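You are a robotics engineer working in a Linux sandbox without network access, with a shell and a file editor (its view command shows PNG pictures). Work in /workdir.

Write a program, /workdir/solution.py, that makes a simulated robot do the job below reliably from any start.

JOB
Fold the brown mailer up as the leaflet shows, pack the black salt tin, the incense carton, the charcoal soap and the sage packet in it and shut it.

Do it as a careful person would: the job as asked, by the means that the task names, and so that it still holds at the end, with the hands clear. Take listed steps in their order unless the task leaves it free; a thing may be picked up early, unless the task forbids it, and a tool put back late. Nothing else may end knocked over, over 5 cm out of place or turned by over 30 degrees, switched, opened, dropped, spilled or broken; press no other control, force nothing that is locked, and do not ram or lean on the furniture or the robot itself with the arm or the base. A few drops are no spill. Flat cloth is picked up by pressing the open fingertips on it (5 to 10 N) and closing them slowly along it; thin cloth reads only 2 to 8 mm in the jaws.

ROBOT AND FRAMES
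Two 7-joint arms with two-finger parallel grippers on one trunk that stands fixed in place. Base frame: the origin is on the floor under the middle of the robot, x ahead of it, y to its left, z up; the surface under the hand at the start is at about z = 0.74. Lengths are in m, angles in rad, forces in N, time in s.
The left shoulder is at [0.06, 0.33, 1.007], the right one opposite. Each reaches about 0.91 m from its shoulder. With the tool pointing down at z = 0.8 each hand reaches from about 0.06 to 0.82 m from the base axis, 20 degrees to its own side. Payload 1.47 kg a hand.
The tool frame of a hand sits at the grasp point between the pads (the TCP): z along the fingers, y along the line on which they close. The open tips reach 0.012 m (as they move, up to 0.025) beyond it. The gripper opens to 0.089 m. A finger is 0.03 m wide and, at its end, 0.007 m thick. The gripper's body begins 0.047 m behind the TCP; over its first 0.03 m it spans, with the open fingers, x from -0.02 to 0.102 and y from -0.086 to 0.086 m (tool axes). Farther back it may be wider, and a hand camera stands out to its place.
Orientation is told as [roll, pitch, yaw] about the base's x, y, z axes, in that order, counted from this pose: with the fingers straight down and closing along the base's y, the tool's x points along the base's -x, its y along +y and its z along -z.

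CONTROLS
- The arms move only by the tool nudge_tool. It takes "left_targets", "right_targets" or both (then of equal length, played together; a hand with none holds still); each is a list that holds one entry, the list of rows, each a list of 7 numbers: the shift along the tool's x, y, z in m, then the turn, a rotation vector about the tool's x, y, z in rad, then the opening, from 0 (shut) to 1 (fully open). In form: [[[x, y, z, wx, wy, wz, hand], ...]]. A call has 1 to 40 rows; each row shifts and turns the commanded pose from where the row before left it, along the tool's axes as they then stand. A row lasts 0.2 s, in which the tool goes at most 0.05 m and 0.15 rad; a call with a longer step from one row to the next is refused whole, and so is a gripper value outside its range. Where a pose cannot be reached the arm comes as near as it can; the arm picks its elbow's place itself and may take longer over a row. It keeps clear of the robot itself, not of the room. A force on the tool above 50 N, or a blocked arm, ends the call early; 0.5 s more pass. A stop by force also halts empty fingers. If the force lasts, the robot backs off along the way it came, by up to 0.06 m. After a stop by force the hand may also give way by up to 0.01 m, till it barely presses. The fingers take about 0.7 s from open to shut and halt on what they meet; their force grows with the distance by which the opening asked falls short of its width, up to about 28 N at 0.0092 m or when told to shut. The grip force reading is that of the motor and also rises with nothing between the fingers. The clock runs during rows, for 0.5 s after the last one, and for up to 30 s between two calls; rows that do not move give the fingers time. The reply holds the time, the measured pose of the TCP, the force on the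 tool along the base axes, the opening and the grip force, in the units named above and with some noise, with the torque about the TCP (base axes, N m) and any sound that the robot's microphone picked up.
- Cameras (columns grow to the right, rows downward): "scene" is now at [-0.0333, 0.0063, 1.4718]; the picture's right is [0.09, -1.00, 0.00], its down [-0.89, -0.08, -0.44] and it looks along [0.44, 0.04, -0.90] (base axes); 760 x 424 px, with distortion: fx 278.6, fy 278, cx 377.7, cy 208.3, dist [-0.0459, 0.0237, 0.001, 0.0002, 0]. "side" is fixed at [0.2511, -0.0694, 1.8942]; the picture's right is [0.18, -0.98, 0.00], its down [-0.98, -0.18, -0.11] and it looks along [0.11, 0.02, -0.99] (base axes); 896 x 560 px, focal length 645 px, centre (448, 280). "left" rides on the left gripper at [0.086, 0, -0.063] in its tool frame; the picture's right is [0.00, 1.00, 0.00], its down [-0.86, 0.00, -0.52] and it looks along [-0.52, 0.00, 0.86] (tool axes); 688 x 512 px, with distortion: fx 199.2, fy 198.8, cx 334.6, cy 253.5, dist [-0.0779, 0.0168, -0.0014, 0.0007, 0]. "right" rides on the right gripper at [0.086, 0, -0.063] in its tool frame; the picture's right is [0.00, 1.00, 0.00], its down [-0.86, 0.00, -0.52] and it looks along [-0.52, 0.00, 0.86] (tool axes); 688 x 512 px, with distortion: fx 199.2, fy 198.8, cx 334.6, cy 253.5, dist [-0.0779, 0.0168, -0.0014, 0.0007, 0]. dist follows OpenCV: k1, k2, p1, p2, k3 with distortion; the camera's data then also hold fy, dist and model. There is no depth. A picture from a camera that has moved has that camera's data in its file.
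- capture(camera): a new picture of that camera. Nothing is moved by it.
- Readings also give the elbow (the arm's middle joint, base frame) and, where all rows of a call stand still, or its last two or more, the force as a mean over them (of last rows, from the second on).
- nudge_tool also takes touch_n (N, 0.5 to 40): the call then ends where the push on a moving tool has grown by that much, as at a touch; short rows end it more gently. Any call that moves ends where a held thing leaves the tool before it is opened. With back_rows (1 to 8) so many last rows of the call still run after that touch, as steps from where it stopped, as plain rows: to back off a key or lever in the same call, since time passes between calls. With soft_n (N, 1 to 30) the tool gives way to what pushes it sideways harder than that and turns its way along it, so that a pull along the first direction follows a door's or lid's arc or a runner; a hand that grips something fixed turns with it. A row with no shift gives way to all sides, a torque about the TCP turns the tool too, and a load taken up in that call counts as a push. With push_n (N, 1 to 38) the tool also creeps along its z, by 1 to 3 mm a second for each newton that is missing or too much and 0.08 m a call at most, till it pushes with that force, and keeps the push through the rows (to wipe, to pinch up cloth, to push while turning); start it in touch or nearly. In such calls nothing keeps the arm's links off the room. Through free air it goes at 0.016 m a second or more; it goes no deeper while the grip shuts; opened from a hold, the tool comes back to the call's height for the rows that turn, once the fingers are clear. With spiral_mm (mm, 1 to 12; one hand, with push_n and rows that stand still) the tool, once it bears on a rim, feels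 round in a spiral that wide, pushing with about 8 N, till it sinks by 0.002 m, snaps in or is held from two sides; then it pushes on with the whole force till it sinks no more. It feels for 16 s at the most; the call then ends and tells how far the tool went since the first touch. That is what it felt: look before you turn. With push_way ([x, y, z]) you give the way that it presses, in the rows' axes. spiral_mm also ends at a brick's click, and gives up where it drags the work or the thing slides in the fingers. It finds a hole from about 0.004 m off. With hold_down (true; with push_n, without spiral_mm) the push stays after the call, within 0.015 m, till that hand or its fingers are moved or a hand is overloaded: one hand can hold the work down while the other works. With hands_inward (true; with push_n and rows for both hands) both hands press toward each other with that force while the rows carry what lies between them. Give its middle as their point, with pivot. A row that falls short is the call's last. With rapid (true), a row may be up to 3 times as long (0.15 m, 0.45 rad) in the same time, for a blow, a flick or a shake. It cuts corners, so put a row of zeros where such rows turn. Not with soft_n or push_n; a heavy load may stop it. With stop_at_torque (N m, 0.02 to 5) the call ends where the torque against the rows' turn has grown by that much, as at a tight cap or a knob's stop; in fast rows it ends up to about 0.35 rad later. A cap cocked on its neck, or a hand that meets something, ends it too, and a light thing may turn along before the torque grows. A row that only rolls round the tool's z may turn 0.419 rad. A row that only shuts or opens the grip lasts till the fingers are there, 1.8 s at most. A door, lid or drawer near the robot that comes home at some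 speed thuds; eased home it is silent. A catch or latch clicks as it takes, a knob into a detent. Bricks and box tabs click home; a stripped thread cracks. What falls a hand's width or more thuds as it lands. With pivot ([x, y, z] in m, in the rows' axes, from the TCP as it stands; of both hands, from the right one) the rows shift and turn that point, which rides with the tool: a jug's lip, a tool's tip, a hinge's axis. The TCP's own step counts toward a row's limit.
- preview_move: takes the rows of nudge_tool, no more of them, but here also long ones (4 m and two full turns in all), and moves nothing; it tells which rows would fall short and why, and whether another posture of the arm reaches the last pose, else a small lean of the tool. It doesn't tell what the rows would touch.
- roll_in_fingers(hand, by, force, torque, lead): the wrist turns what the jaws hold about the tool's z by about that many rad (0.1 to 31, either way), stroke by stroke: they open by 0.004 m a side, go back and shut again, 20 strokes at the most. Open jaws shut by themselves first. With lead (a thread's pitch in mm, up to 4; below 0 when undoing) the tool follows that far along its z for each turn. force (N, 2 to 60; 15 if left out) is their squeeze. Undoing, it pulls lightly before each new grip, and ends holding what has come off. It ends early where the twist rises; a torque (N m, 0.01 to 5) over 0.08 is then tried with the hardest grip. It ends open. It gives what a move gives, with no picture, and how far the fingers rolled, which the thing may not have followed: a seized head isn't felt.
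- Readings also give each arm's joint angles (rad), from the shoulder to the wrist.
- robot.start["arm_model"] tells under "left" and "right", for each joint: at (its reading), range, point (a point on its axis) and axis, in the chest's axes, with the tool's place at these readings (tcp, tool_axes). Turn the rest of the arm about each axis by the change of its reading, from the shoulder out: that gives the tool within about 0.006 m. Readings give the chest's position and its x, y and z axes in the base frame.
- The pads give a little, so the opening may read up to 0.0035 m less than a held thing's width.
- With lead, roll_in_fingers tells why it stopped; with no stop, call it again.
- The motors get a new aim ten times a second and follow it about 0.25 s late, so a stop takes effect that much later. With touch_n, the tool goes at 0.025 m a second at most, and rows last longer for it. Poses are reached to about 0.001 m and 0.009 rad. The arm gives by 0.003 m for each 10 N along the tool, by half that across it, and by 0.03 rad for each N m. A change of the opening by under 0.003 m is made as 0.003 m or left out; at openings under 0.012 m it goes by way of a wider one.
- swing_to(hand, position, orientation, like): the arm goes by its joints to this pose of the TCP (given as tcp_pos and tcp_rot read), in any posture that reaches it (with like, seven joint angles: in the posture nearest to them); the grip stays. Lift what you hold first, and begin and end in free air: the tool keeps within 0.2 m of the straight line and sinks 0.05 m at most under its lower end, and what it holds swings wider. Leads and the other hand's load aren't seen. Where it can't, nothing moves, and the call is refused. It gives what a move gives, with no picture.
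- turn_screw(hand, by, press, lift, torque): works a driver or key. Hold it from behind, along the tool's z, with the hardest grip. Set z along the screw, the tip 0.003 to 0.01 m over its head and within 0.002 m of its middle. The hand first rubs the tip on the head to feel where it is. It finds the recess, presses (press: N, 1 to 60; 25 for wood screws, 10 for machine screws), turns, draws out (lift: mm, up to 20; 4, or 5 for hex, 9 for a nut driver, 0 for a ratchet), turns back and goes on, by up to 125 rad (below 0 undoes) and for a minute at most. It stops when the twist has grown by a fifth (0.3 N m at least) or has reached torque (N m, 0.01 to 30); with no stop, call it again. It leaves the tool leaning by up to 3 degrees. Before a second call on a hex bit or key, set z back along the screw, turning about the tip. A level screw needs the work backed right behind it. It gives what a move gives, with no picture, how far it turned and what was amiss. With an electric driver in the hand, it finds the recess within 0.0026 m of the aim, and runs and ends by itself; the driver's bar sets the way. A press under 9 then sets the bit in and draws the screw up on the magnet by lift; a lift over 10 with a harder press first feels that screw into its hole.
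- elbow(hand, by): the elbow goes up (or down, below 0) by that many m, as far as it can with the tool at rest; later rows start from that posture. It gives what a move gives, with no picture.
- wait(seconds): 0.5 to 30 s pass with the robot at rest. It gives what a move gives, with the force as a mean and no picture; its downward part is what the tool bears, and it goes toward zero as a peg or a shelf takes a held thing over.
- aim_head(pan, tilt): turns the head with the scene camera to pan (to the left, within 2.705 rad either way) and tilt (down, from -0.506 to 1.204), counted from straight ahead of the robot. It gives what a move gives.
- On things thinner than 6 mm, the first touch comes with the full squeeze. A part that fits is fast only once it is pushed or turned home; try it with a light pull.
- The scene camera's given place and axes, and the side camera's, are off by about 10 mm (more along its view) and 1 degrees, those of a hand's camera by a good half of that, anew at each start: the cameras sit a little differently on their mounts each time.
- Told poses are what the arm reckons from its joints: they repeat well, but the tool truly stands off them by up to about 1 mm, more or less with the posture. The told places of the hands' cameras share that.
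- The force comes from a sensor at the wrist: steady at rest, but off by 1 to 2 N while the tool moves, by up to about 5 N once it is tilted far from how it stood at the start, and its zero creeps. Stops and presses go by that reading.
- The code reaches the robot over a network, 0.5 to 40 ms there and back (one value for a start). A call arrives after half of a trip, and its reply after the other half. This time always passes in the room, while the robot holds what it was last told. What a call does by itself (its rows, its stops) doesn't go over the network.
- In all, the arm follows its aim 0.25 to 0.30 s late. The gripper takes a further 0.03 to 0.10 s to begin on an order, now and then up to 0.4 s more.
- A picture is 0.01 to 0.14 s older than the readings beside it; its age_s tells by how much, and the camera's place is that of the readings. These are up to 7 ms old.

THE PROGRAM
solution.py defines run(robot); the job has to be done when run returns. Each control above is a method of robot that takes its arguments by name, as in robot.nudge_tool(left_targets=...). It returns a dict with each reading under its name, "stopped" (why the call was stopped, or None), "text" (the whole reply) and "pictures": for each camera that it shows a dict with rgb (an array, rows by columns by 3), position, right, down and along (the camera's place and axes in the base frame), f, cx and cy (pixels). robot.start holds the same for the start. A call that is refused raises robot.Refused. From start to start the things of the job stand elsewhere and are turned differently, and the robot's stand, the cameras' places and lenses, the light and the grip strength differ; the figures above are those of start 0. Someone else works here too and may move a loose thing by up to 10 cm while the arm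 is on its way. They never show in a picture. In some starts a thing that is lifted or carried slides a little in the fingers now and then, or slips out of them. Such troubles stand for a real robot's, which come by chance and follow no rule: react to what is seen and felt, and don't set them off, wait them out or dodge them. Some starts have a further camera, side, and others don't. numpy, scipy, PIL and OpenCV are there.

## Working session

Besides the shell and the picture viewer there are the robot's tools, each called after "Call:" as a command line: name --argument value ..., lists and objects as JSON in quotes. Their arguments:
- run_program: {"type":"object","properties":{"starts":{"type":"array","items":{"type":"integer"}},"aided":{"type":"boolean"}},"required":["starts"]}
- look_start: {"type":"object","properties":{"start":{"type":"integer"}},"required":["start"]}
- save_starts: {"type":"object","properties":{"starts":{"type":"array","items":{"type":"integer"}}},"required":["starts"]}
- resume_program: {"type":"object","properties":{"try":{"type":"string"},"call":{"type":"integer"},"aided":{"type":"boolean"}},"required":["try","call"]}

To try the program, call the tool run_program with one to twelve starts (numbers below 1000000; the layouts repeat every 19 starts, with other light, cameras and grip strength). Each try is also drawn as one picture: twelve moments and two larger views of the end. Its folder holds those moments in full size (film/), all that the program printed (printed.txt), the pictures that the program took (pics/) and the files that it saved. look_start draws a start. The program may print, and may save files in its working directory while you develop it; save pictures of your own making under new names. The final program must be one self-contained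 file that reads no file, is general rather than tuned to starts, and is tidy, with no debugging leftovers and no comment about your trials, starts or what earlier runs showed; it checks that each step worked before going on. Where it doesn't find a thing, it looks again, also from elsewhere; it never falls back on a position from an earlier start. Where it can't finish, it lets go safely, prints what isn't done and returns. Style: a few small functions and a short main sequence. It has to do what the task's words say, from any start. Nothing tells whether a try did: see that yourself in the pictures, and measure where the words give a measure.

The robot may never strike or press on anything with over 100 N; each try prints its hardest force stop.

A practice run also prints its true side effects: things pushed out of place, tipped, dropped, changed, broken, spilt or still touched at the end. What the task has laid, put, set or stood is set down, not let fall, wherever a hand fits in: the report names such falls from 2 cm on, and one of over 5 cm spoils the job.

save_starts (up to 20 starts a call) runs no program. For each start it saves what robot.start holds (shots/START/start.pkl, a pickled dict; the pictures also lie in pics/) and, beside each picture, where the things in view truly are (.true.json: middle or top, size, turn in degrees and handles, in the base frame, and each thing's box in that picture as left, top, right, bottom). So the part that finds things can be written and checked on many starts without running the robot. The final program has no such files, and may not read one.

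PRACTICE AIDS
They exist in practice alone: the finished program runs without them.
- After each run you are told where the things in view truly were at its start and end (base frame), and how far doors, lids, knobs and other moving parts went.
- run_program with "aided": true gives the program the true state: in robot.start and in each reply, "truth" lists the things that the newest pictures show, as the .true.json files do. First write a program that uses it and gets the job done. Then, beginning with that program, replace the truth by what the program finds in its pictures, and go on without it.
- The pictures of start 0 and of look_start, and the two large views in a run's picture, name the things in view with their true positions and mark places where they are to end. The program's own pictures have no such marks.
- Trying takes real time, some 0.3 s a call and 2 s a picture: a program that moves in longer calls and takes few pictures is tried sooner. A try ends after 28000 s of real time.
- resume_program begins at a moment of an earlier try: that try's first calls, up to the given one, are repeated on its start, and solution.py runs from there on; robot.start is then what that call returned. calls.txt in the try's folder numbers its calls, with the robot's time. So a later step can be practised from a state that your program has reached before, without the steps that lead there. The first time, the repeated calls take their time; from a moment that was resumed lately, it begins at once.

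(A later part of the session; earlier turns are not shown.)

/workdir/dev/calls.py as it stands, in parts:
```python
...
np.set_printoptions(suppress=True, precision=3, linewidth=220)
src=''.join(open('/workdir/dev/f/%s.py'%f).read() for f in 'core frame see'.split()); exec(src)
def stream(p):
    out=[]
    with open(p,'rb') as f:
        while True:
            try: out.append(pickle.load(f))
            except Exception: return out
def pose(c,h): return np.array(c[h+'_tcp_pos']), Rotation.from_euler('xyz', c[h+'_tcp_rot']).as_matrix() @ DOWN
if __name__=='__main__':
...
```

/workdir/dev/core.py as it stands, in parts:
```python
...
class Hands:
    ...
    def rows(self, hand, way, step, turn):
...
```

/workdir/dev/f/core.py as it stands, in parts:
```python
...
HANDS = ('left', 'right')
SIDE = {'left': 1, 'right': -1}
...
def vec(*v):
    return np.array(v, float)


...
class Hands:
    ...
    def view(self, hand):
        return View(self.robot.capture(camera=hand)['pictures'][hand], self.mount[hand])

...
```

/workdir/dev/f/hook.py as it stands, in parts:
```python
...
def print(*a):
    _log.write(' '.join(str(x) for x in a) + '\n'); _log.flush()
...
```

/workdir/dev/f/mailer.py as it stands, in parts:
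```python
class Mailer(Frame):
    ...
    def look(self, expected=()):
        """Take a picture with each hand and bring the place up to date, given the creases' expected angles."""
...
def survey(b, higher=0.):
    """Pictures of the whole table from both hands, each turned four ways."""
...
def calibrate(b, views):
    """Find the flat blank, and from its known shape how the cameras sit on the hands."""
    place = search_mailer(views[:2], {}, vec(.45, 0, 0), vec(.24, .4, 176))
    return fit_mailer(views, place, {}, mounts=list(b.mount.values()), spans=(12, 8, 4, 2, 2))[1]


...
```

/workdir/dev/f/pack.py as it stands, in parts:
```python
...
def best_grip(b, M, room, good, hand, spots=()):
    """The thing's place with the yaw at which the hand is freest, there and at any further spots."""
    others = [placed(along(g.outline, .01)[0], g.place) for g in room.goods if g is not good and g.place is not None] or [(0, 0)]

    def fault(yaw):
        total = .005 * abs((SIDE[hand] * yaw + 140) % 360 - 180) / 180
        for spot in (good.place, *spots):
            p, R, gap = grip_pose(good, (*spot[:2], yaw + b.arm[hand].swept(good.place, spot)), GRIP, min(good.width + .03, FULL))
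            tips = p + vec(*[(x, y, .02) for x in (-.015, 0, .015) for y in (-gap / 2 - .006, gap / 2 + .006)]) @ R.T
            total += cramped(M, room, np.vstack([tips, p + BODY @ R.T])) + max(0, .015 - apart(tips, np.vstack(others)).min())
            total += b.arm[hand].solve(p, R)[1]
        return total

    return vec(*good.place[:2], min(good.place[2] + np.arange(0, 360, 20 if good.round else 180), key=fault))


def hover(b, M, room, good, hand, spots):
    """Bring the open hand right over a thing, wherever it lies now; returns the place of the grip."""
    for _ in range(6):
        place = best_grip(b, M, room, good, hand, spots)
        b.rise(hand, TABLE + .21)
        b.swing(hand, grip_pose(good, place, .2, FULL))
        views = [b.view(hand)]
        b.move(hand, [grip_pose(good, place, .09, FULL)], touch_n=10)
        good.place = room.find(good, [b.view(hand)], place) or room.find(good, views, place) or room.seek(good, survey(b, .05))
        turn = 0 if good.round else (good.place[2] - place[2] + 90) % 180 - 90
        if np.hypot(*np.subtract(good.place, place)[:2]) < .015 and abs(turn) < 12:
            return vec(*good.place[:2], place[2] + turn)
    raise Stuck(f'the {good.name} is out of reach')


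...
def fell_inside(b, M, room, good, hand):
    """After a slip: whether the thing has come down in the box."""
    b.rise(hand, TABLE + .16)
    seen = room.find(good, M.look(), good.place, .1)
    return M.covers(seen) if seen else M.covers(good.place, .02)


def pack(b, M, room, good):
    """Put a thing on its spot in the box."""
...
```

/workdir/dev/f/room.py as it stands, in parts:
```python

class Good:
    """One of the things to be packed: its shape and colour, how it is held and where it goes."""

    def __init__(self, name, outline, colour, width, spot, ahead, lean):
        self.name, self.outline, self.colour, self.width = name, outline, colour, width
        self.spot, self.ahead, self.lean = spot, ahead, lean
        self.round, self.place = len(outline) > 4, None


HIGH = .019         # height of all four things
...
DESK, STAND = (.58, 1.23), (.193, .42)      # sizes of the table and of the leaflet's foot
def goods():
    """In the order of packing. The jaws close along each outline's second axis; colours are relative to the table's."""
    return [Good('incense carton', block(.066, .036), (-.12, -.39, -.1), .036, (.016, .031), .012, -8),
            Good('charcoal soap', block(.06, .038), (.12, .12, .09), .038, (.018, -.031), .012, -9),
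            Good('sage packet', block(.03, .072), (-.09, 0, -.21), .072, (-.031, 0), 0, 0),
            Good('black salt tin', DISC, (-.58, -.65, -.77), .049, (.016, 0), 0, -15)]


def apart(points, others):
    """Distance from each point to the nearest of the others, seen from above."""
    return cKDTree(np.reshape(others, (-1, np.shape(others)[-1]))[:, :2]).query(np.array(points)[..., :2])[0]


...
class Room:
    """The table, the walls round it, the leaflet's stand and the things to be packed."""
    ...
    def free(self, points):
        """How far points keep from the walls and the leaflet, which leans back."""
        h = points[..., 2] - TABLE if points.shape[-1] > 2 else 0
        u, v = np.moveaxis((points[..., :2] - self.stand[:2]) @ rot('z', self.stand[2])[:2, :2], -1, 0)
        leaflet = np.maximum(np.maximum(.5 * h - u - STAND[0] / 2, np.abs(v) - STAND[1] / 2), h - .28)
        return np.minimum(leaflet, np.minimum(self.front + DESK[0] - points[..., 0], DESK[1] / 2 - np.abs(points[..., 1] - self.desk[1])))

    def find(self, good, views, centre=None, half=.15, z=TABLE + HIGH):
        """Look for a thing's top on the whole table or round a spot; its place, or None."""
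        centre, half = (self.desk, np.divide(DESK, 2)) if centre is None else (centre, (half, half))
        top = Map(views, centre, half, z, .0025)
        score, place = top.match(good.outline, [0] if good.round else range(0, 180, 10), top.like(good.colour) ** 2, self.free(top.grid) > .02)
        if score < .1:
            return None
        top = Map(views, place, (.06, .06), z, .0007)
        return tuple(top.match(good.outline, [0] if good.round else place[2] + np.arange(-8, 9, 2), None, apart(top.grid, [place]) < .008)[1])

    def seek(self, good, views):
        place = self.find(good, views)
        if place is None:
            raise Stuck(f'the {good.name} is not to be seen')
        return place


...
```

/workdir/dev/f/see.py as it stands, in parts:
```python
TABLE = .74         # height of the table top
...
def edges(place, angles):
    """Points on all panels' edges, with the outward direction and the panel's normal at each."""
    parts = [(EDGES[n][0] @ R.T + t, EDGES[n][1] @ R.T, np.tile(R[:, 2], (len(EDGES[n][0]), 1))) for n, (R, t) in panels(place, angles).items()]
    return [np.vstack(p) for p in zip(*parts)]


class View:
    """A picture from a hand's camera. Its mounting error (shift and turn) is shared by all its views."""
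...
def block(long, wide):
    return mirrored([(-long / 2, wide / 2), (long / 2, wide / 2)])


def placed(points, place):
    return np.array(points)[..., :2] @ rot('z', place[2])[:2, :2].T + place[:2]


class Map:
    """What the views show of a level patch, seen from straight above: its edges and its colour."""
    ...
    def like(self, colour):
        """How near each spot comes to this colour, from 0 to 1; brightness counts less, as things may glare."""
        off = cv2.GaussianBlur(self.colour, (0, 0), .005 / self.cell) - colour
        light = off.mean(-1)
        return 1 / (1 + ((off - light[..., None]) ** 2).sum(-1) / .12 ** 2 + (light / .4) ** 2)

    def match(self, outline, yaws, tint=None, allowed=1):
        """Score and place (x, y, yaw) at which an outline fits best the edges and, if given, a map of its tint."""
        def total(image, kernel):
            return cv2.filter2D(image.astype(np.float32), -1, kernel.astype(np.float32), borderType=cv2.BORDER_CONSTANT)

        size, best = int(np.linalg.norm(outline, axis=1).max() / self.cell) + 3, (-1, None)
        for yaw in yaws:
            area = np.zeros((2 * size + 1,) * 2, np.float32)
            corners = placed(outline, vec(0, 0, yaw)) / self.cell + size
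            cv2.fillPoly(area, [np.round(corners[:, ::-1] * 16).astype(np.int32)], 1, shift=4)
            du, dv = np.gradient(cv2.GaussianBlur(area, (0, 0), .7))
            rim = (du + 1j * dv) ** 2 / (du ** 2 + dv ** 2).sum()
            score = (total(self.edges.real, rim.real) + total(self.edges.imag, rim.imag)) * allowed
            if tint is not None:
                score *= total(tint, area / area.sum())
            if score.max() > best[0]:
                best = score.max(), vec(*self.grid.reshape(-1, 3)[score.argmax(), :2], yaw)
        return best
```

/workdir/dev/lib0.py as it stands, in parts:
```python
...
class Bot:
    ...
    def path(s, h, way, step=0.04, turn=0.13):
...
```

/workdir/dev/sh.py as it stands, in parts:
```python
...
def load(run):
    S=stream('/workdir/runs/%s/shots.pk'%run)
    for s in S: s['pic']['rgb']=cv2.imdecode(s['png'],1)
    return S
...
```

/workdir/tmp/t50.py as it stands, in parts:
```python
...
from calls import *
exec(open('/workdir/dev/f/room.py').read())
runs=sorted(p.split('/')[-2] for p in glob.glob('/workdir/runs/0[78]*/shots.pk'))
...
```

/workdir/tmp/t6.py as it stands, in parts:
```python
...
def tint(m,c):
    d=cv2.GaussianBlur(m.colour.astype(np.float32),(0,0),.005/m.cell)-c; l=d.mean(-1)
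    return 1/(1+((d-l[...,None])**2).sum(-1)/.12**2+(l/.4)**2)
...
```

View /workdir/tmp/v.png

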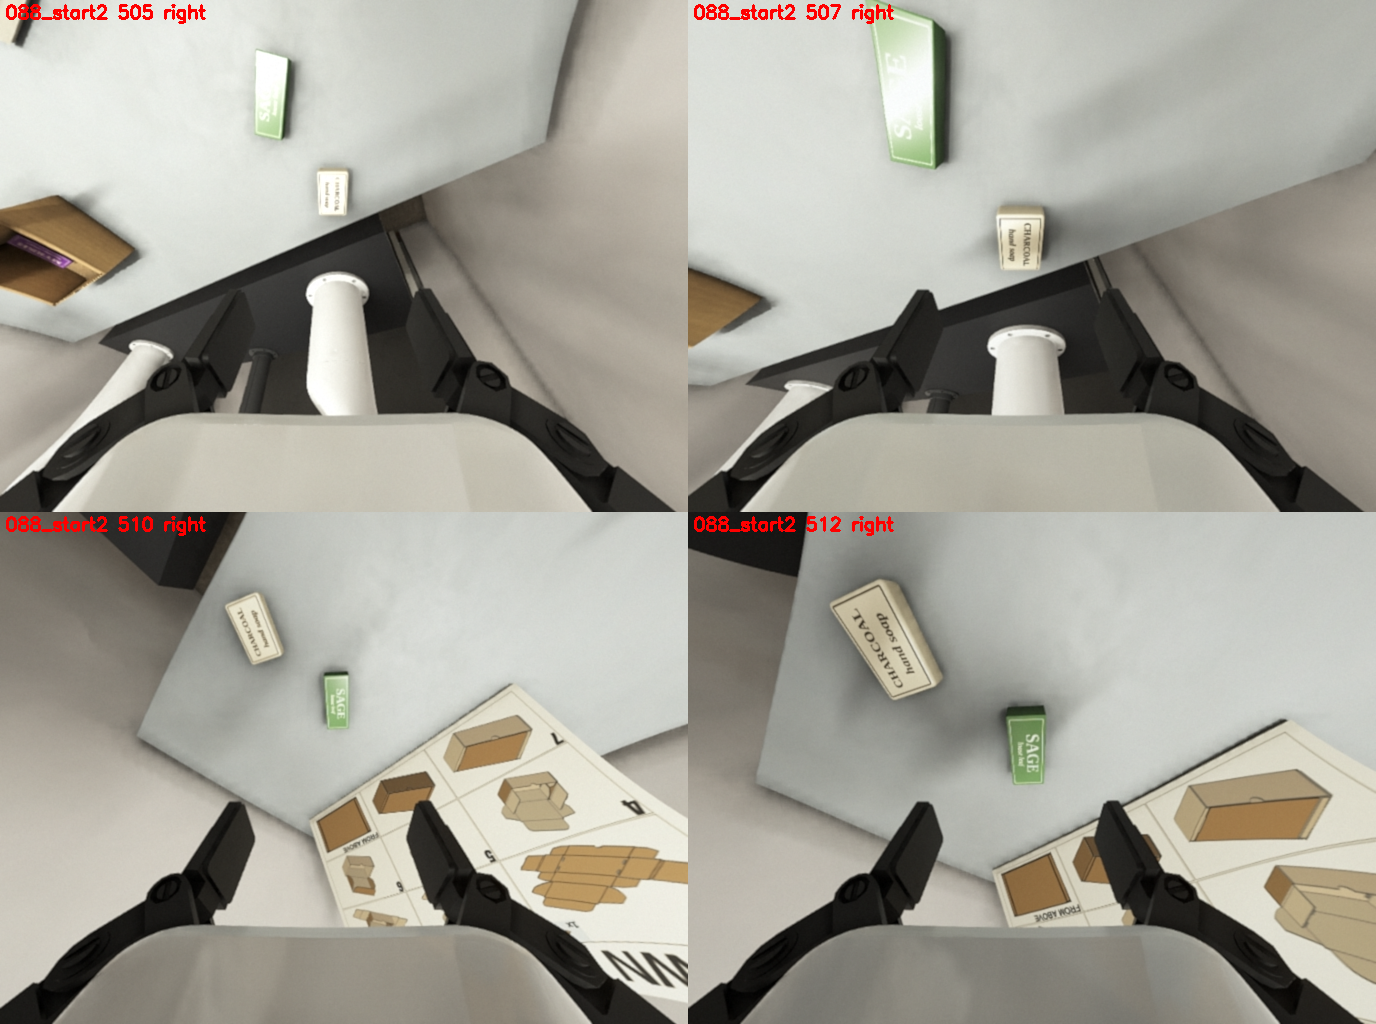

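```bash
cd /workdir; cat > tmp/mkhover.py <<'E'
import sys, glob; sys.path.insert(0,'/workdir/dev')
from calls import *
runs=sorted(p.split('/')[-2] for p in glob.glob('/workdir/runs/0[6789]*/shots.pk')+glob.glob('/workdir/runs/1*/shots.pk'))
D=[]
for run in runs:
    shots=stream('/workdir/runs/%s/shots.pk'%run); L=[c for c in stream('/workdir/runs/%s/calls.pk'%run) if 'look' in c and c.get('room')]
    if not L: continue
    TH={}
    for i,s in enumerate(shots):
        TH.update({t['name']:t for t in s['truth'] or []})
        if s['tag'].endswith('hover') and i and shots[i-1]['tag'].endswith('hover') and s['n']==shots[i-1]['n']+2 and s['truth'] and 'mount' in s:
            D.append(dict(run=run,n=s['n'],shots=[shots[i-1],s],T={k:TH[k] for k in ('incense carton','charcoal soap','sage packet','black salt tin') if k in TH},room=L[0]['room'][:2]))
pickle.dump(D,open('/workdir/tmp/hover.pk','wb')); print(len(D))
E
dev/py tmp/mkhover.py
cat > tmp/t51.py <<'E'
import sys, glob; sys.path.insert(0,'/workdir/dev')
from calls import *
exec(open('/workdir/dev/f/room.py').read())
D=pickle.load(open('/workdir/tmp/hover.pk','rb')); rows={}
for d in D:
    V=[View(dict(s['pic'],rgb=cv2.imdecode(s['png'],1)),s['mount']) for s in d['shots']]
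    room=Room.__new__(Room); room.desk,room.stand=map(np.array,d['room']); room.front=room.desk[0]-DESK[0]/2
    h=d['shots'][1]['hand']; tcp=d['shots'][1]['now'][h+'_tcp_pos']
    g=min([g for g in goods() if g.name in d['T']],key=lambda g:np.hypot(*np.subtract(d['T'][g.name]['centre'],tcp)[:2])); c=d['T'][g.name]['centre']
    if np.hypot(*np.subtract(c,tcp)[:2])>.13: continue
    others=[t['centre'] for n,t in d['T'].items() if n!=g.name]; row=[]
    for views in (V[1:],V[:1],V):
        top=Map(views,tcp,(.15,.15),TABLE+HIGH,.0025); yaws=[0] if g.round else range(0,180,10); tint=top.like(g.colour)**2; free=room.free(top.grid)>.02
        e=top.match(g.outline,yaws,None,apart(top.grid,[c])<.006)[0]
        a=top.match(g.outline,yaws,tint,apart(top.grid,[c])<.006)[0]
        o=top.match(g.outline,yaws,tint,free&(apart(top.grid,[c])>.025))[0]
        o2=top.match(g.outline,yaws,tint,free&(apart(top.grid,[c])>.025)&(apart(top.grid,others)>.04))[0]
        row+=[e,a,o,o2]
    rows.setdefault(g.name,[]).append((d['run'],d['n'],row))
for k,r in rows.items():
    A=np.array([x[2] for x in r]); print(k,len(r),'\n min',A.min(0).round(2),'\n med',np.median(A,0).round(2),'\n max',A.max(0).round(2))
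    for run,n,row in r:
        if row[1]<1.6*row[2] or row[1]<.13: print('   ',run,n,np.round(row,2))
E
dev/py tmp/t51.py
```

```text
130
incense carton 47 
 min [0.42 0.01 0.01 0.01 0.51 0.02 0.02 0.02 0.48 0.03 0.01 0.01] 
 med [0.56 0.21 0.06 0.06 0.61 0.34 0.06 0.06 0.57 0.25 0.06 0.06] 
 max [0.73 0.34 0.09 0.09 0.71 0.46 0.1  0.1  0.71 0.41 0.1  0.1 ]
    070_start10 31 [0.46 0.13 0.04 0.04 0.58 0.34 0.05 0.05 0.52 0.23 0.05 0.05]
    070_start10 529 [0.57 0.12 0.03 0.03 0.61 0.2  0.04 0.04 0.58 0.16 0.03 0.03]
    070_start10 554 [0.66 0.01 0.01 0.01 0.67 0.02 0.02 0.02 0.67 0.03 0.01 0.01]
    074_start10 29 [0.43 0.13 0.04 0.04 0.6  0.34 0.06 0.06 0.52 0.23 0.05 0.05]
    074_start10 593 [0.54 0.11 0.03 0.03 0.61 0.2  0.03 0.03 0.56 0.15 0.03 0.03]
    074_start10 609 [0.55 0.11 0.02 0.02 0.62 0.22 0.04 0.04 0.57 0.15 0.03 0.03]
    076_start0 39 [0.5  0.12 0.03 0.03 0.54 0.04 0.02 0.02 0.52 0.06 0.02 0.02]
    084_start6 525 [0.5  0.09 0.03 0.03 0.56 0.22 0.05 0.05 0.5  0.14 0.04 0.04]
black salt tin 41 
 min [0.7  0.19 0.02 0.02 0.66 0.15 0.01 0.01 0.67 0.25 0.01 0.01] 
 med [0.76 0.38 0.04 0.04 0.76 0.37 0.02 0.02 0.75 0.4  0.02 0.02] 
 max [0.84 0.46 0.12 0.12 0.82 0.49 0.12 0.12 0.83 0.46 0.08 0.08]
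charcoal soap 17 
 min [0.37 0.18 0.14 0.14 0.46 0.29 0.15 0.15 0.41 0.29 0.1  0.1 ] 
 med [0.52 0.31 0.18 0.18 0.59 0.45 0.17 0.17 0.57 0.35 0.15 0.14] 
 max [0.62 0.42 0.24 0.24 0.65 0.49 0.24 0.23 0.61 0.44 0.26 0.21]
    084_start14 507 [0.55 0.21 0.17 0.17 0.65 0.48 0.16 0.16 0.6  0.34 0.1  0.1 ]
    084_start8 517 [0.62 0.21 0.18 0.18 0.61 0.46 0.17 0.17 0.61 0.32 0.11 0.11]
    088_start11 544 [0.37 0.28 0.19 0.19 0.46 0.37 0.23 0.23 0.41 0.33 0.21 0.21]
    088_start18 50 [0.52 0.26 0.23 0.23 0.6  0.41 0.19 0.19 0.55 0.32 0.19 0.19]
    088_start2 507 [0.52 0.18 0.24 0.2  0.65 0.49 0.24 0.17 0.57 0.3  0.26 0.14]
sage packet 24 
 min [0.43 0.09 0.05 0.05 0.43 0.12 0.06 0.06 0.49 0.14 0.05 0.05] 
 med [0.58 0.22 0.09 0.09 0.6  0.3  0.1  0.1  0.57 0.23 0.09 0.09] 
 max [0.68 0.34 0.14 0.14 0.7  0.38 0.14 0.14 0.69 0.37 0.13 0.13]
    084_start14 534 [0.48 0.13 0.05 0.05 0.56 0.24 0.09 0.09 0.52 0.17 0.07 0.07]
    088_start3 508 [0.53 0.09 0.05 0.05 0.54 0.33 0.1  0.1  0.51 0.18 0.07 0.07]
```

```bash
cd /workdir; cat > tmp/t52.py <<'E'
import sys, glob; sys.path.insert(0,'/workdir/dev')
from calls import *
exec(open('/workdir/dev/f/room.py').read())
def maps(self, outline, yaws, tint):
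    def total(image, kernel):
        return cv2.filter2D(image.astype(np.float32), -1, kernel.astype(np.float32), borderType=cv2.BORDER_CONSTANT)
    size = int(np.linalg.norm(outline, axis=1).max() / self.cell) + 3; S=[];Tt=[]
    for yaw in yaws:
        area = np.zeros((2 * size + 1,) * 2, np.float32)
        corners = placed(outline, vec(0, 0, yaw)) / self.cell + size
        cv2.fillPoly(area, [np.round(corners[:, ::-1] * 16).astype(np.int32)], 1, shift=4)
        du, dv = np.gradient(cv2.GaussianBlur(area, (0, 0), .7)); rim=(du+1j*dv)**2
        side=np.round((np.degrees(np.arctan2(dv,du))-yaw)/90)%4; s=[]
        for k in range(4):
            r=rim*(side==k); r=r/np.abs(r).sum(); s.append(total(self.edges.real,r.real)+total(self.edges.imag,r.imag))
        S.append(s); Tt.append(total(tint,area/area.sum()))
    return np.array(S),np.array(Tt)
D=pickle.load(open('/workdir/tmp/hover.pk','rb')); rows={}
F={'geo*t':lambda S,T:np.prod(np.maximum(S,.02),1)**.25*T,'min*t':lambda S,T:S.min(1)*T,'geo*st':lambda S,T:np.prod(np.maximum(S,.02),1)**.25*T**.5,'min*st':lambda S,T:S.min(1)*T**.5,'geo2*t':lambda S,T:np.prod(np.maximum(S,.02),1)**.5*T**.5}
for d in D:
    V=[View(dict(s['pic'],rgb=cv2.imdecode(s['png'],1)),s['mount']) for s in d['shots']]
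    room=Room.__new__(Room); room.desk,room.stand=map(np.array,d['room']); room.front=room.desk[0]-DESK[0]/2
    h=d['shots'][1]['hand']; tcp=d['shots'][1]['now'][h+'_tcp_pos']
    g=min([g for g in goods() if g.name in d['T']],key=lambda g:np.hypot(*np.subtract(d['T'][g.name]['centre'],tcp)[:2])); c=d['T'][g.name]['centre']
    if np.hypot(*np.subtract(c,tcp)[:2])>.11 or d['n']==554 and d['run']=='070_start10': continue
    others=[t['centre'] for n,t in d['T'].items() if n!=g.name]
    for vn,views in (('low',V[1:]),('high',V[:1]),('both',V)):
        top=Map(views,tcp,(.15,.15),TABLE+HIGH,.0025); yaws=[0] if g.round else range(0,180,10); tint=top.like(g.colour)**2; free=room.free(top.grid)>.02
        S,T=maps(top,g.outline,yaws,tint); dist=apart(top.grid,[c]); far=free&(dist>.025); far2=far&(apart(top.grid,others)>.04)
        for fn,f in F.items():
            m=f(S,T).max(0); rows.setdefault((fn,vn),{}).setdefault(g.name,[]).append((m[dist<.006].max(),m[far].max(),m[far2].max()))
for k,R in sorted(rows.items()):
    print(k,' | '.join('%s %.2f/%.2f f%.2f/%.2f r%.1f'%(n[:4],np.min(r,0)[0],np.median(r,0)[0],np.max(r,0)[1],np.max(r,0)[2],min(a/max(b,.01) for a,b,_ in r)) for n,r in R.items()))
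E
dev/py tmp/t52.py
```

```text
('geo*st', 'both') ince 0.16/0.39 f0.12/0.12 r2.4 | blac 0.42/0.55 f0.10/0.10 r4.3 | char 0.33/0.44 f0.19/0.12 r2.1 | sage 0.25/0.35 f0.26/0.11 r1.6
('geo*st', 'high') ince 0.13/0.44 f0.12/0.12 r2.6 | blac 0.30/0.52 f0.13/0.13 r3.3 | char 0.36/0.51 f0.19/0.13 r2.6 | sage 0.23/0.37 f0.26/0.12 r1.3
('geo*st', 'low') ince 0.22/0.35 f0.11/0.11 r2.4 | blac 0.36/0.53 f0.13/0.13 r4.6 | char 0.29/0.38 f0.19/0.15 r1.5 | sage 0.18/0.33 f0.25/0.13 r1.5
('geo*t', 'both') ince 0.06/0.27 f0.07/0.07 r4.2 | blac 0.25/0.40 f0.06/0.06 r4.5 | char 0.29/0.35 f0.14/0.09 r2.1 | sage 0.12/0.22 f0.13/0.07 r2.6
('geo*t', 'high') ince 0.04/0.34 f0.07/0.07 r3.4 | blac 0.14/0.37 f0.10/0.10 r3.0 | char 0.28/0.45 f0.13/0.10 r3.3 | sage 0.11/0.26 f0.13/0.08 r2.0
('geo*t', 'low') ince 0.10/0.22 f0.07/0.07 r3.1 | blac 0.19/0.38 f0.08/0.08 r4.7 | char 0.17/0.30 f0.13/0.12 r1.3 | sage 0.07/0.21 f0.12/0.08 r2.1
('geo2*t', 'both') ince 0.08/0.21 f0.03/0.02 r3.3 | blac 0.27/0.41 f0.05/0.05 r10.4 | char 0.12/0.24 f0.05/0.02 r2.8 | sage 0.11/0.18 f0.13/0.02 r1.6
('geo2*t', 'high') ince 0.07/0.26 f0.03/0.02 r4.1 | blac 0.19/0.40 f0.02/0.02 r11.4 | char 0.16/0.30 f0.05/0.02 r3.3 | sage 0.09/0.19 f0.14/0.03 r1.2
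('geo2*t', 'low') ince 0.10/0.19 f0.04/0.03 r3.4 | blac 0.25/0.40 f0.09/0.09 r6.0 | char 0.10/0.20 f0.05/0.04 r2.4 | sage 0.08/0.18 f0.12/0.03 r1.7
('min*st', 'both') ince 0.14/0.33 f0.06/0.05 r2.5 | blac 0.35/0.49 f0.08/0.08 r6.1 | char 0.25/0.39 f0.10/0.06 r3.0 | sage 0.17/0.28 f0.17/0.06 r2.1
('min*st', 'high') ince 0.11/0.38 f0.06/0.05 r2.2 | blac 0.24/0.47 f0.04/0.04 r10.8 | char 0.29/0.44 f0.09/0.08 r3.3 | sage 0.14/0.29 f0.20/0.07 r1.2
('min*st', 'low') ince 0.18/0.28 f0.08/0.08 r2.9 | blac 0.32/0.46 f0.12/0.12 r4.9 | char 0.20/0.33 f0.12/0.07 r2.3 | sage 0.12/0.28 f0.17/0.09 r2.1
('min*t', 'both') ince 0.05/0.22 f0.03/0.03 r4.4 | blac 0.22/0.36 f0.02/0.02 r9.5 | char 0.22/0.32 f0.05/0.05 r4.1 | sage 0.08/0.18 f0.09/0.02 r3.4
('min*t', 'high') ince 0.03/0.28 f0.02/0.02 r3.0 | blac 0.11/0.33 f0.01/0.01 r11.1 | char 0.23/0.38 f0.06/0.06 r5.4 | sage 0.07/0.22 f0.09/0.04 r1.8
('min*t', 'low') ince 0.08/0.17 f0.04/0.04 r3.8 | blac 0.17/0.33 f0.02/0.02 r12.3 | char 0.14/0.24 f0.07/0.05 r2.1 | sage 0.05/0.16 f0.09/0.04 r2.9
```

```bash
cd /workdir; python3 - <<'E'
p='dev/f/room.py'; s=open(p).read()
old=s[s.index("    def match(self"):s.index("class Good:")]
new='''    def match(self, outline, yaws, tint=None, allowed=1, sides=1):
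        """Score and place (x, y, yaw) at which an outline (its weakest of so many sides) fits the edges, and its area a tint."""
        def total(image, kernel):
            return cv2.filter2D(image.astype(np.float32), -1, kernel.astype(np.float32), borderType=cv2.BORDER_CONSTANT)

        def agreement(rim):
            return (total(self.edges.real, rim.real) + total(self.edges.imag, rim.imag)) / np.abs(rim).sum()

        size, best = int(np.linalg.norm(outline, axis=1).max() / self.cell) + 3, (-1, None)
        for yaw in yaws:
            area = np.zeros((2 * size + 1,) * 2, np.float32)
            corners = placed(outline, vec(0, 0, yaw)) / self.cell + size
            cv2.fillPoly(area, [np.round(corners[:, ::-1] * 16).astype(np.int32)], 1, shift=4)
            slope = np.dstack(np.gradient(cv2.GaussianBlur(area, (0, 0), .7))) @ (1, 1j)
            side = np.round((np.angle(slope, deg=True) - yaw) / 90) % sides
            score = np.min([agreement(slope ** 2 * (side == i)) for i in range(sides)], 0) * allowed
            if tint is not None:
                score *= total(tint, area / area.sum())
            if score.max() > best[0]:
                best = score.max(), vec(*self.grid.reshape(-1, 3)[score.argmax(), :2], yaw)
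        return best


'''
s=s.replace(old,new)
old=s[s.index("    def find(self"):s.index("    def seek(self")]
new='''    def others(self, good):
        return [g for g in self.goods if g is not good and g.place is not None]

    def find(self, good, views, centre=None):
        """Look for a thing's top on the whole table, or round a spot that the last view shows best; its place, or None."""
        top = Map(views, *((self.desk, np.divide(DESK, 2)) if centre is None else (centre, (.15, .15))), TABLE + HIGH, .0025)
        allowed = (self.free(top.grid) > .02) & (apart(top.grid, [(0, 0, 0)] + [g.place for g in self.others(good)]) > .03)
        score, place = top.match(good.outline, [0] if good.round else range(0, 180, 10), top.like(good.colour), allowed, 4)
        self.score = score
        if score < .09:
            return None
        top = Map(views if centre is None else views[-1:], place, (.06, .06), TABLE + HIGH, .0007)
        return tuple(top.match(good.outline, [0] if good.round else place[2] + np.arange(-8, 9, 2), None, apart(top.grid, [place]) < .008)[1])

'''
s=s.replace(old,new); open(p,'w').write(s)
p='dev/f/pack.py'; s=open(p).read()
s=s.replace("room.find(good, [b.view(hand)], place) or room.find(good, views, place) or room.seek(good, survey(b, .05))","room.find(good, views + [b.view(hand)], place) or room.seek(good, survey(b, .05))")
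s=s.replace("seen = room.find(good, M.look(), good.place, .1)","seen = room.find(good, M.look()[::-SIDE[hand]], good.place)")
s=s.replace("for g in room.goods if g is not good and g.place is not None] or [(0, 0)]","for g in room.others(good)] or [(0, 0)]")
open(p,'w').write(s)
E
ls tmp/*.pk dev/*.pk 2>/dev/null; for d in runs/*/shots.pk; do echo $d; done | awk -F/ '{print $2}' | cut -d_ -f1 | uniq -c | tr '\n' ';'
```

```text
tmp/a.pk
tmp/b.pk
tmp/hover.pk
  File "<stdin>", line 2, in <module>
ValueError: substring not found
```

```bash
cd /workdir; grep -n "^class \|^def " dev/f/see.py dev/f/room.py | cut -c1-70; cat dev/data.py; ls runs/049_start19 runs/04[0-9]* -d | tr '\n' ' '; ls runs/049_start19
```

```text
dev/f/see.py:6:def mirrored(half):
dev/f/see.py:28:def along(outline, step):
dev/f/see.py:41:def panels(place, angles):
dev/f/see.py:50:def edges(place, angles):
dev/f/see.py:56:class View:
dev/f/see.py:143:def fit_mailer(views, place, angles, loose=(), mounts
dev/f/see.py:169:def crease_angle(views, place, angles, name, expected
dev/f/see.py:183:def search_mailer(views, angles, place, spread):
dev/f/see.py:199:def block(long, wide):
dev/f/see.py:203:def placed(points, place):
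dev/f/see.py:207:class Map:
dev/f/room.py:3:class Good:
dev/f/room.py:17:def goods():
dev/f/room.py:25:def apart(points, others):
dev/f/room.py:36:class Room:
dev/f/room.py:72:def arm_length(hand, points):
dev/f/room.py:76:def work_places(room):
dev/f/room.py:91:def slide_path(room, start, end):
dev/f/room.py:109:def stroke(room, path):
dev/f/room.py:128:def parking(room, good, busy):
import pickle, numpy as np, cv2, glob
def shots(run):
    S = pickle.load(open(glob.glob('/workdir/runs/%s/shots.pkl' % run)[0], 'rb'))
    for s in S:
        s['pic']['rgb'] = cv2.imdecode(s['png'], 1)
        s['T'] = {t['name']: t for t in s['truth'] or []}
    return S
def save(path, rgb): cv2.imwrite(path, np.ascontiguousarray(rgb[..., ::-1]) if rgb.ndim == 3 else rgb)
def tile(ims, cols, sc=1):
    ims = [np.dstack([i] * 3) if i.ndim == 2 else i for i in ims]
    ims = [cv2.resize(np.clip(i, 0, 255).astype(np.uint8), None, fx=sc, fy=sc, interpolation=cv2.INTER_AREA if sc < 1 else cv2.INTER_CUBIC) for i in ims]
    H, W = max(i.shape[0] for i in ims), max(i.shape[1] for i in ims)
    ims = [np.pad(i, ((0, H - i.shape[0]), (0, W - i.shape[1]), (0, 0))) for i in ims]
    ims += [np.zeros_like(ims[0])] * (-len(ims) % cols)
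    return np.vstack([np.hstack(ims[i:i + cols]) for i in range(0, len(ims), cols)])
runs/040_start9 runs/041_start9 runs/042_start9 runs/043_start9 runs/044_start9 runs/045_start9 runs/046_start9 runs/047_start9 runs/048_start9 runs/049_start19 runs/049_start19 runs/049_start20 runs/049_start21 runs/049_start24 runs/049_start29 runs/049_start33 runs/049_start35 runs/049_start37 calls.txt
film
film.png
joints.txt
log.txt
pics
printed.txt
shots.pkl
solution.py
```

```bash
cd /workdir; python3 - <<'E'
p='dev/f/see.py'; s=open(p).read()
i=s.index("def block(long"); tail=s[i:]; open(p,'w').write(s[:i].rstrip('\n')+'\n')
p='dev/f/room.py'; s='\n\n'+tail.rstrip('\n')+'\n'+open(p).read()
old=s[s.index("    def match(self"):s.index("class Good:")]
new='''    def match(self, outline, yaws, tint=None, allowed=1, sides=1):
        """Score and place (x, y, yaw) at which an outline (its weakest of so many sides) fits the edges, and its area a tint."""
        def total(image, kernel):
            return cv2.filter2D(image.astype(np.float32), -1, kernel.astype(np.float32), borderType=cv2.BORDER_CONSTANT)

        def agreement(rim):
            return (total(self.edges.real, rim.real) + total(self.edges.imag, rim.imag)) / np.abs(rim).sum()

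        size, best = int(np.linalg.norm(outline, axis=1).max() / self.cell) + 3, (-1, None)
        for yaw in yaws:
            area = np.zeros((2 * size + 1,) * 2, np.float32)
            corners = placed(outline, vec(0, 0, yaw)) / self.cell + size
            cv2.fillPoly(area, [np.round(corners[:, ::-1] * 16).astype(np.int32)], 1, shift=4)
            slope = np.dstack(np.gradient(cv2.GaussianBlur(area, (0, 0), .7))) @ (1, 1j)
            side = np.round((np.angle(slope, deg=True) - yaw) / 90) % sides
            score = np.min([agreement(slope ** 2 * (side == i)) for i in range(sides)], 0) * allowed
            if tint is not None:
                score *= total(tint, area / area.sum())
            if score.max() > best[0]:
                best = score.max(), vec(*self.grid.reshape(-1, 3)[score.argmax(), :2], yaw)
        return best


'''
s=s.replace(old,new)
old=s[s.index("    def find(self"):s.index("    def seek(self")]
new='''    def others(self, good):
        return [g for g in self.goods if g is not good and g.place is not None]

    def find(self, good, views, centre=None):
        """Look for a thing's top on the whole table, or round a spot that the last view shows best; its place, or None."""
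        top = Map(views, *((self.desk, np.divide(DESK, 2)) if centre is None else (centre, (.15, .15))), TABLE + HIGH, .0025)
        allowed = (self.free(top.grid) > .02) & (apart(top.grid, [(0, 0, 0)] + [g.place for g in self.others(good)]) > .03)
        score, place = top.match(good.outline, [0] if good.round else range(0, 180, 10), top.like(good.colour), allowed, 4)
        if score < .09:
            return None
        top = Map(views if centre is None else views[-1:], place, (.06, .06), TABLE + HIGH, .0007)
        return tuple(top.match(good.outline, [0] if good.round else place[2] + np.arange(-8, 9, 2), None, apart(top.grid, [place]) < .008)[1])

'''
s=s.replace(old,new); open(p,'w').write(s)
p='dev/f/pack.py'; s=open(p).read()
s=s.replace("room.find(good, [b.view(hand)], place) or room.find(good, views, place) or room.seek(good, survey(b, .05))","room.find(good, views + [b.view(hand)], place) or room.seek(good, survey(b, .05))")
s=s.replace("seen = room.find(good, M.look(), good.place, .1)","seen = room.find(good, M.look()[::-SIDE[hand]], good.place)")
s=s.replace("for g in room.goods if g is not good and g.place is not None] or [(0, 0)]","for g in room.others(good)] or [(0, 0)]")
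open(p,'w').write(s)
E
cat > tmp/t53.py <<'E'
import sys, glob, time; sys.path.insert(0,'/workdir/dev')
from calls import *
import data
exec(''.join(open('/workdir/dev/f/%s.py'%f).read() for f in ('room','mailer')))
class B: pass
def surveys():
    for r in sorted(glob.glob('/workdir/runs/049_*')):
        yield r.split('/')[-1],[s for s in data.shots(r.split('/')[-1]) if s.get('hand',s.get('cam')) in HANDS][:8]
    seen=set()
    for p in sorted(glob.glob('/workdir/runs/0[789]*/shots.pk'))[::-1]:
        run=p.split('/')[-2]; sv=[s for s in stream(p) if s['hand'] in HANDS][:8]
        if len(sv)==8 and all('survey' in s['tag'] for s in sv) and run[4:] not in seen:
            seen.add(run[4:])
            for s in sv: s['pic']['rgb']=cv2.imdecode(s['png'],1)
            yield run,sv
for run,sv in surveys():
    b=B(); b.mount={h:np.zeros(6) for h in HANDS}
    views=[View(s['pic'],b.mount[s.get('hand',s.get('cam'))]) for s in sv]
    if len(views)<8: print(run,'few'); continue
    place=calibrate(b,views); room=Room(views,place); T={t['name']:t for s in sv for t in s['truth'] or []}; out=[]
    top=Map(views,room.desk,np.divide(DESK,2),TABLE+HIGH,.0025); free=room.free(top.grid)>.02; t0=time.time()
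    for g in room.goods:
        c=T[g.name]['centre']; d=apart(top.grid,[c]); yaws=[0] if g.round else range(0,180,10); tint=top.like(g.colour)
        out.append('%.2f/%.2f'%(top.match(g.outline,yaws,tint,d<.008,4)[0],top.match(g.outline,yaws,tint,free&(d>.025),4)[0]))
    print(run,out,'%.1fs'%(time.time()-t0))
E
dev/py tmp/t53.py
```

```text
049_start19 ['0.34/0.08', '0.39/0.08', '0.21/0.12', '0.53/0.04'] 8.5s
049_start20 ['0.43/0.07', '0.33/0.10', '0.37/0.07', '0.44/0.03'] 6.3s
049_start21 ['0.33/0.05', '0.40/0.09', '0.32/0.10', '0.51/0.03'] 6.4s
049_start24 ['0.34/0.07', '0.45/0.08', '0.32/0.11', '0.55/0.05'] 8.6s
049_start29 ['0.28/0.06', '0.32/0.11', '0.25/0.10', '0.41/0.02'] 7.8s
049_start33 ['0.45/0.05', '0.40/0.11', '0.20/0.11', '0.58/0.02'] 8.7s
049_start35 ['0.40/0.07', '0.40/0.10', '0.36/0.09', '0.51/0.05'] 6.4s
049_start37 ['0.37/0.08', '0.35/0.09', '0.21/0.07', '0.56/0.03'] 6.7s
088_start3 ['0.38/0.06', '0.47/0.09', '0.33/0.11', '0.51/0.04'] 6.4s
088_start2 ['0.34/0.05', '0.44/0.10', '0.33/0.10', '0.47/0.03'] 7.3s
088_start18 ['0.38/0.04', '0.33/0.09', '0.24/0.06', '0.51/0.06'] 8.6s
088_start16 ['0.39/0.06', '0.41/0.09', '0.37/0.09', '0.48/0.05'] 6.4s
088_start11 ['0.31/0.07', '0.33/0.12', '0.28/0.08', '0.28/0.04'] 6.6s
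084_start8 ['0.37/0.05', '0.46/0.10', '0.18/0.11', '0.52/0.03'] 6.7s
084_start6 ['0.42/0.05', '0.39/0.10', '0.25/0.08', '0.58/0.04'] 6.3s
084_start14 ['0.50/0.05', '0.48/0.10', '0.22/0.10', '0.57/0.02'] 6.8s
084_start1 ['0.44/0.08', '0.37/0.11', '0.38/0.07', '0.43/0.05'] 6.5s
078_start4 ['0.28/0.07', '0.35/0.13', '0.37/0.08', '0.45/0.04'] 6.5s
078_start0 ['0.37/0.09', '0.44/0.09', '0.22/0.10', '0.54/0.04'] 6.8s
074_start10 ['0.37/0.06', '0.29/0.10', '0.27/0.07', '0.56/0.04'] 7.2s
```

```bash
cd /workdir; sed -i 's/if score < .09:/if score < .1:/' dev/f/room.py; grep -v "find\|pick" runs/088_start18/log.txt | sed -n 10,60p | cut -c1-150;  dev/py dev/calls.py 088_start18 428 456 r | cut -c1-260
```

```text
123 make_room e[ 0.5 -0.7 -0.4] 
134 slide {'left': (0, 0.195), 'right': (0, -0.195)} [ 0.414  0.04  27.59 ] [0.39 0.04 0.  ]
140 make_room e[0.1 0.1 0.1] 
151 slide {'left': (0, 0.195), 'right': (0, -0.195)} [0.405 0.041 8.067] [0.39 0.04 0.  ]
157 make_room e[ 0.7  0.4 -0.4] 
176 calibrate [0.396 0.04  2.648] [ 0.5  0.1 -0.4] [array([ 4.9,  0.2, -0.7, -0.2, -0.1, -0.1]), array([-3.7,  4.4,  4.2, -0.4, -0.1,  0.3])]
191 front_wall/hold e[ 1.   0.1 -0.6] 
208 front_wall e[-0.1 -0.4 -0.6] front=13/15
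220  e[ 0.  -0.3  0.2] front=79/77
221 crease front 77
233 back_wall/hold e[-0.2 -1.3  0.2] 
265 back_wall/hold e[0.8 1.9 0.3] tuck=10/9
278  e[-0.6  1.8 -0.5] back=77/75 lid=4/3
279 crease back 75
289  e[-0.5  1.7 -0.5] back=72/75
290 crease left back ear 82
301  e[-0.7  1.7 -0.7] front=75/77
302 crease left front ear 82
316 hold e[ 0.3 -1.7 -0. ] lbe=81/82 lfe=82/82
327  e[ 0.4 -1.6 -0. ] 
328 crease right back ear 82
339  e[ 0.6 -1.7 -0. ] 
340 crease right front ear 82
357 side_up/hold e[ 0.3 -0.2 -0.6] rbe=80/82 rfe=81/82
390  e[ 0.2  0.9 -0.7] ll=18/17 lr=8/8 lw=47/47
391 crease left wall 47
404 side_up/hold e[ 0.3 -0.2 -0.7] 
436  e[-1.   0.3  0.2] rl=18/17 rr=8/8 rw=47/47
437 crease right wall 47
452 hold_ears e[-2.6  4.4 -0.1] back=76/90 front=77/90 rbe=66/82 rfe=68/82 rw=16/35
  SHORT 530 let_go right [ 0.395 -0.055  0.771] [  0.8   0.4 -13.3] [0.41, 0.246, 0.269, 2.407, -0.197, 0.473, 2.374]
  SHORT 531 let_go/touch right [ 0.395 -0.055  0.87 ] [  0.    0.  -14.3] [0.391, -0.002, 0.307, 2.353, -0.038, 0.761, 2.253]
Stopped: the left wall did not lock. Not done: fold the mailer, pack the incense carton, pack the charcoal soap, pack the sage packet, pack the black 
428 side_up nu |r tip[ -27.5 -222.5  160.8] g0 F[0.4 0.2 0.2]
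429 travel nu |r tip[ -32.3 -259.6  201.2] g89 F[-0.5  0.4  0.1]
430 swing sw |r tip[ -33.1 -259.9  200.2] g89 F[0.1 0.3 0.4]
431 travel nu |r tip[ -32.4 -260.   200.2] g89 F[-0.1  0.4  0.1]
432 travel nu |r tip[ -32.5 -260.1  200.3] g89 F[-0.2  0.4  0.3]
433 travel nu |r tip[ -32.5 -260.   200.3] g89 F[-0.4  0.4  0.3]
434 swing sw |r tip[ -32.5 -260.   200.3] g89 F[-0.3  0.4  0.3]
  look 436 [0.392 0.036 2.   ] {'left lining': 18, 'right lining': 18, 'left rim': 8, 'right rim': 8, 'left wall': 46, 'right wall': 47, 'left front ear': 82, 'right front ear': 81}
438 hold_ears nu |r tip[ -0.3 -90.7  83.4] g60 F[-0.3  0.6  0.2]
439 settle nu |r tip[ -0.3 -90.6  78.1] g60 F[-0.1  0.2  0.6]
440 settle nu |r tip[ -1.2 -90.6  76. ] g60 F[0.1 0.3 0.2]
441 touch nu |r tip[ -1.2 -90.6  64.5] g60 F[-0.3 -0.3  0.8]
442 hold_ears nu |r tip[ -0.1 -90.1  63.1] g60 F[ 0.5 -0.1  3.2]
443 hold_ears nu |r tip[  0.4 -90.7  61.8] g60 F[0.4 0.3 3.9]
444 hold_ears nu |r tip[  0.9 -89.8  59.1] g51 F[-0.7  0.   6.5]
445 hold_ears nu |r tip[  1.1 -89.8  55.9] g43 F[-1.2 -0.1  8.1]
446 hold_ears nu |r tip[  1.9 -89.5  53.5] g33 F[-0.  -0.5  8.5]
447 hold_ears nu |r tip[  1.1 -89.4  50. ] g26 F[-0.3  0.8  9. ]
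448 hold_ears nu |r tip[  1.4 -89.5  45.9] g20 F[-1.5  0.3  9.3]
449 hold_ears nu |r tip[  0.1 -91.   40.5] g12 F[-2.   0.9  6.4]
450 hold_ears nu |r tip[  0.4 -91.2  19. ] g14 F[0.  0.6 0. ]
  look 452 [0.391 0.037 1.   ] {'right wall': 16, 'right back ear': 66, 'right front ear': 68, 'right rim': 8, 'right lining': 17, 'back': 76, 'front': 77, 'lid': 2, 'left lining': 18}
454 swing sw |r tip[  3.7 -91.9   5.3] g14 F[0.8 0.4 2.9]
455 swing nu |r tip[  3.6 -91.9   5.3] g14 F[0.8 0.4 2.8]
456 settle nu |r tip[  3.4 -91.9   5.3] g14 F[0.  0.2 3.5]
```

```bash
cd /workdir; for r in 088_start3 088_start11 088_start16 088_start2 084_start8 084_start6 084_start1 084_start14 078_start0 078_start4; do echo $r; dev/py dev/calls.py $r 300 520 r | grep -B4 -A8 -m1 " hold_ears nu.*F\[.* [5-9]\.[0-9]\]\|hold_ears nu.*F\[.* 1[0-9]\.[0-9 ]\]" | grep "touch\|hold_ears" | awk -F'tip' '{print $2}' | sed 's/  */ /g' | sed -n '1,3p;5p;8p;11p'| tr '\n' ';' ; echo; grep -m2 "crease right .* ear\|hold_ears" -B1 runs/$r/log.txt | grep -o "r[bf]e=[0-9]*" | tr '\n' ' '; grep hold_ears runs/$r/log.txt | cut -c1-120; done
```

```text
088_start3
[ -2.7 -89.6 64.5] g59 F[-0.1 0.5 -0.2];[ -1.7 -89.9 63.8] g60 F[0.2 0.6 2.7];[ -2.3 -89.3 61.3] g60 F[0.7 0.5 2.9];[ -1.3 -88.9 54.7] g41 F[-0.8 0.6 5.5];[ -0.9 -88.3 44.2] g18 F[-0.4 0.7 9. ];
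395 hold_ears e[-0.8  0.9 -0.3] back=89/90 front=90/90 lid=2/0 rw=31/35
088_start11
[ -0.2 -90.5 63.1] g60 F[ 0.1 -0.1 1.7];[ -2.1 -92.1 61.6] g60 F[0.3 0.4 3.2];[ -2.3 -92.1 60.4] g60 F[-0.3 -0.1 5.4];[ -1.8 -90.9 54.3] g42 F[-1.4 -0.8 8.3];[ -0.4 -90.6 48.1] g20 F[-0.7 -1. 11.7];
433 hold_ears e[-0.5 -0.4 -0.5] back=90/90 front=90/90 lid=-0/0 rw=24/35
088_start16
[ 0.4 -92.8 63.9] g60 F[-0.2 -0.4 0.9];[ 1.9 -91.9 63.1] g60 F[ 0.3 -0.2 2.8];[ 2.1 -91.9 61.9] g60 F[ 0.1 -1. 4.6];[ 2.7 -91.5 55.8] g42 F[-1. -0.8 8.1];[ 2.1 -90.7 45.2] g18 F[-2.1 0. 8.7];
467 hold_ears e[-0.5  0.4  0.2] back=88/90 front=88/90 lid=2/0 rw=36/35
088_start2
[ -2. -93. 64.4] g59 F[-0.9 0.6 -0.1];[ 0.1 -92.2 63.4] g59 F[0. 0.6 2.3];[ 0.9 -92. 61.5] g60 F[-0.4 0. 4.4];[ 1.1 -91.4 55.6] g40 F[-1.3 -0.4 8.1];[ 0.8 -90.7 47.1] g20 F[-1.8 0.9 10.1];
419 hold_ears e[-0.4  1.  -0.6] back=85/90 front=90/90 rw=31/35
084_start8
[ 1. -91.5 63. ] g59 F[0.2 0.1 0.4];[ -0.4 -90.2 61.8] g60 F[0.5 0.3 2.2];[ 0.1 -90. 61.1] g60 F[-0.1 -0.3 4.8];[ 1.4 -89.2 54.6] g41 F[-0.2 -0.4 7.6];[ 1.3 -88.7 47.2] g19 F[-1.6 -0.2 11.8];
431 hold_ears e[-1.1  0.1  0.4] back=90/90 front=90/90 lid=0/0 rbe=84/82 rw=29/35
084_start6
[ 0.5 -92.3 64.2] g60 F[-0. 0.3 1. ];[ -0.7 -89.9 63.4] g60 F[ 0. -0.3 2.7];[ -0.9 -89.8 61.6] g60 F[-0.2 -0.6 4.4];[ -0.1 -89.2 55.2] g42 F[-1.1 -0.3 8.5];[ 1. -88.9 47.3] g19 F[-1.6 -1. 11.8];
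459 hold_ears e[0.1 0.5 0.6] back=90/90 front=91/90 lid=0/0 rfe=84/82 rw=22/35
084_start1
[ 0.4 -92.5 63.4] g59 F[0.6 0.3 1. ];[ -0.8 -92.4 62.7] g60 F[0.6 0.7 2.8];[ -0. -91.9 61.1] g60 F[-0.2 -0.3 5.2];[ -0. -91. 54.5] g42 F[-0.5 -0.4 6.8];[ 0.3 -90.4 46. ] g19 F[-0.5 1.8 9.4];
424 hold_ears e[ 0.1 -1.1 -0.3] back=90/90 front=91/90 lid=0/0 rbe=84/82 rfe=86/82 rw=31/35
084_start14
[ 0. -91.8 63.7] g59 F[ 0.5 -0.4 1.2];[ 0.6 -91.6 62.8] g59 F[ 0.7 -0.3 3. ];[ 1. -91.2 61.7] g60 F[-0.1 -1.3 6. ];[ 2.5 -91. 55.9] g41 F[-0.2 -0.6 8.1];[ 1.7 -89.9 47.8] g18 F[-1.6 -0.3 12. ];
419 hold_ears e[-0.3 -0.  -0.3] back=90/90 front=90/90 lid=-1/0 rbe=84/82 rfe=84/82 rw=30/35
078_start0
[ -1.6 -91. 64.3] g59 F[ 0. -0.3 -0.4];[ -1.3 -91.2 63.2] g60 F[0.2 0.2 1.6];[ -1.5 -90.9 61.8] g60 F[ 0.3 -0.7 3. ];[ -1.6 -90.2 55.7] g43 F[-1.3 -0.4 6.7];[ -0.4 -89.3 47.5] g20 F[-1.3 -0.7 10.8];
396 hold_ears e[-0.6  0.3 -0.4] back=90/90 front=91/90 lid=-0/0 rbe=84/82 rw=25/35
078_start4
[ -1.2 -92.2 62.5] g60 F[0.7 0. 2.1];[ -0.6 -92. 61.5] g60 F[ 0.6 -1.2 4.2];[ -0.8 -91.6 57.5] g50 F[-0.5 0. 5. ];[ 0.2 -90.6 51.3] g35 F[-0.8 -0.4 8.2];[ 0.1 -90.7 44.5] g14 F[-2.7 -1.4 14.5];
423 hold_ears e[-0.1  0.2 -0.3] back=89/90 front=90/90 lid=2/0 rbe=84/82 rw=29/35
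```

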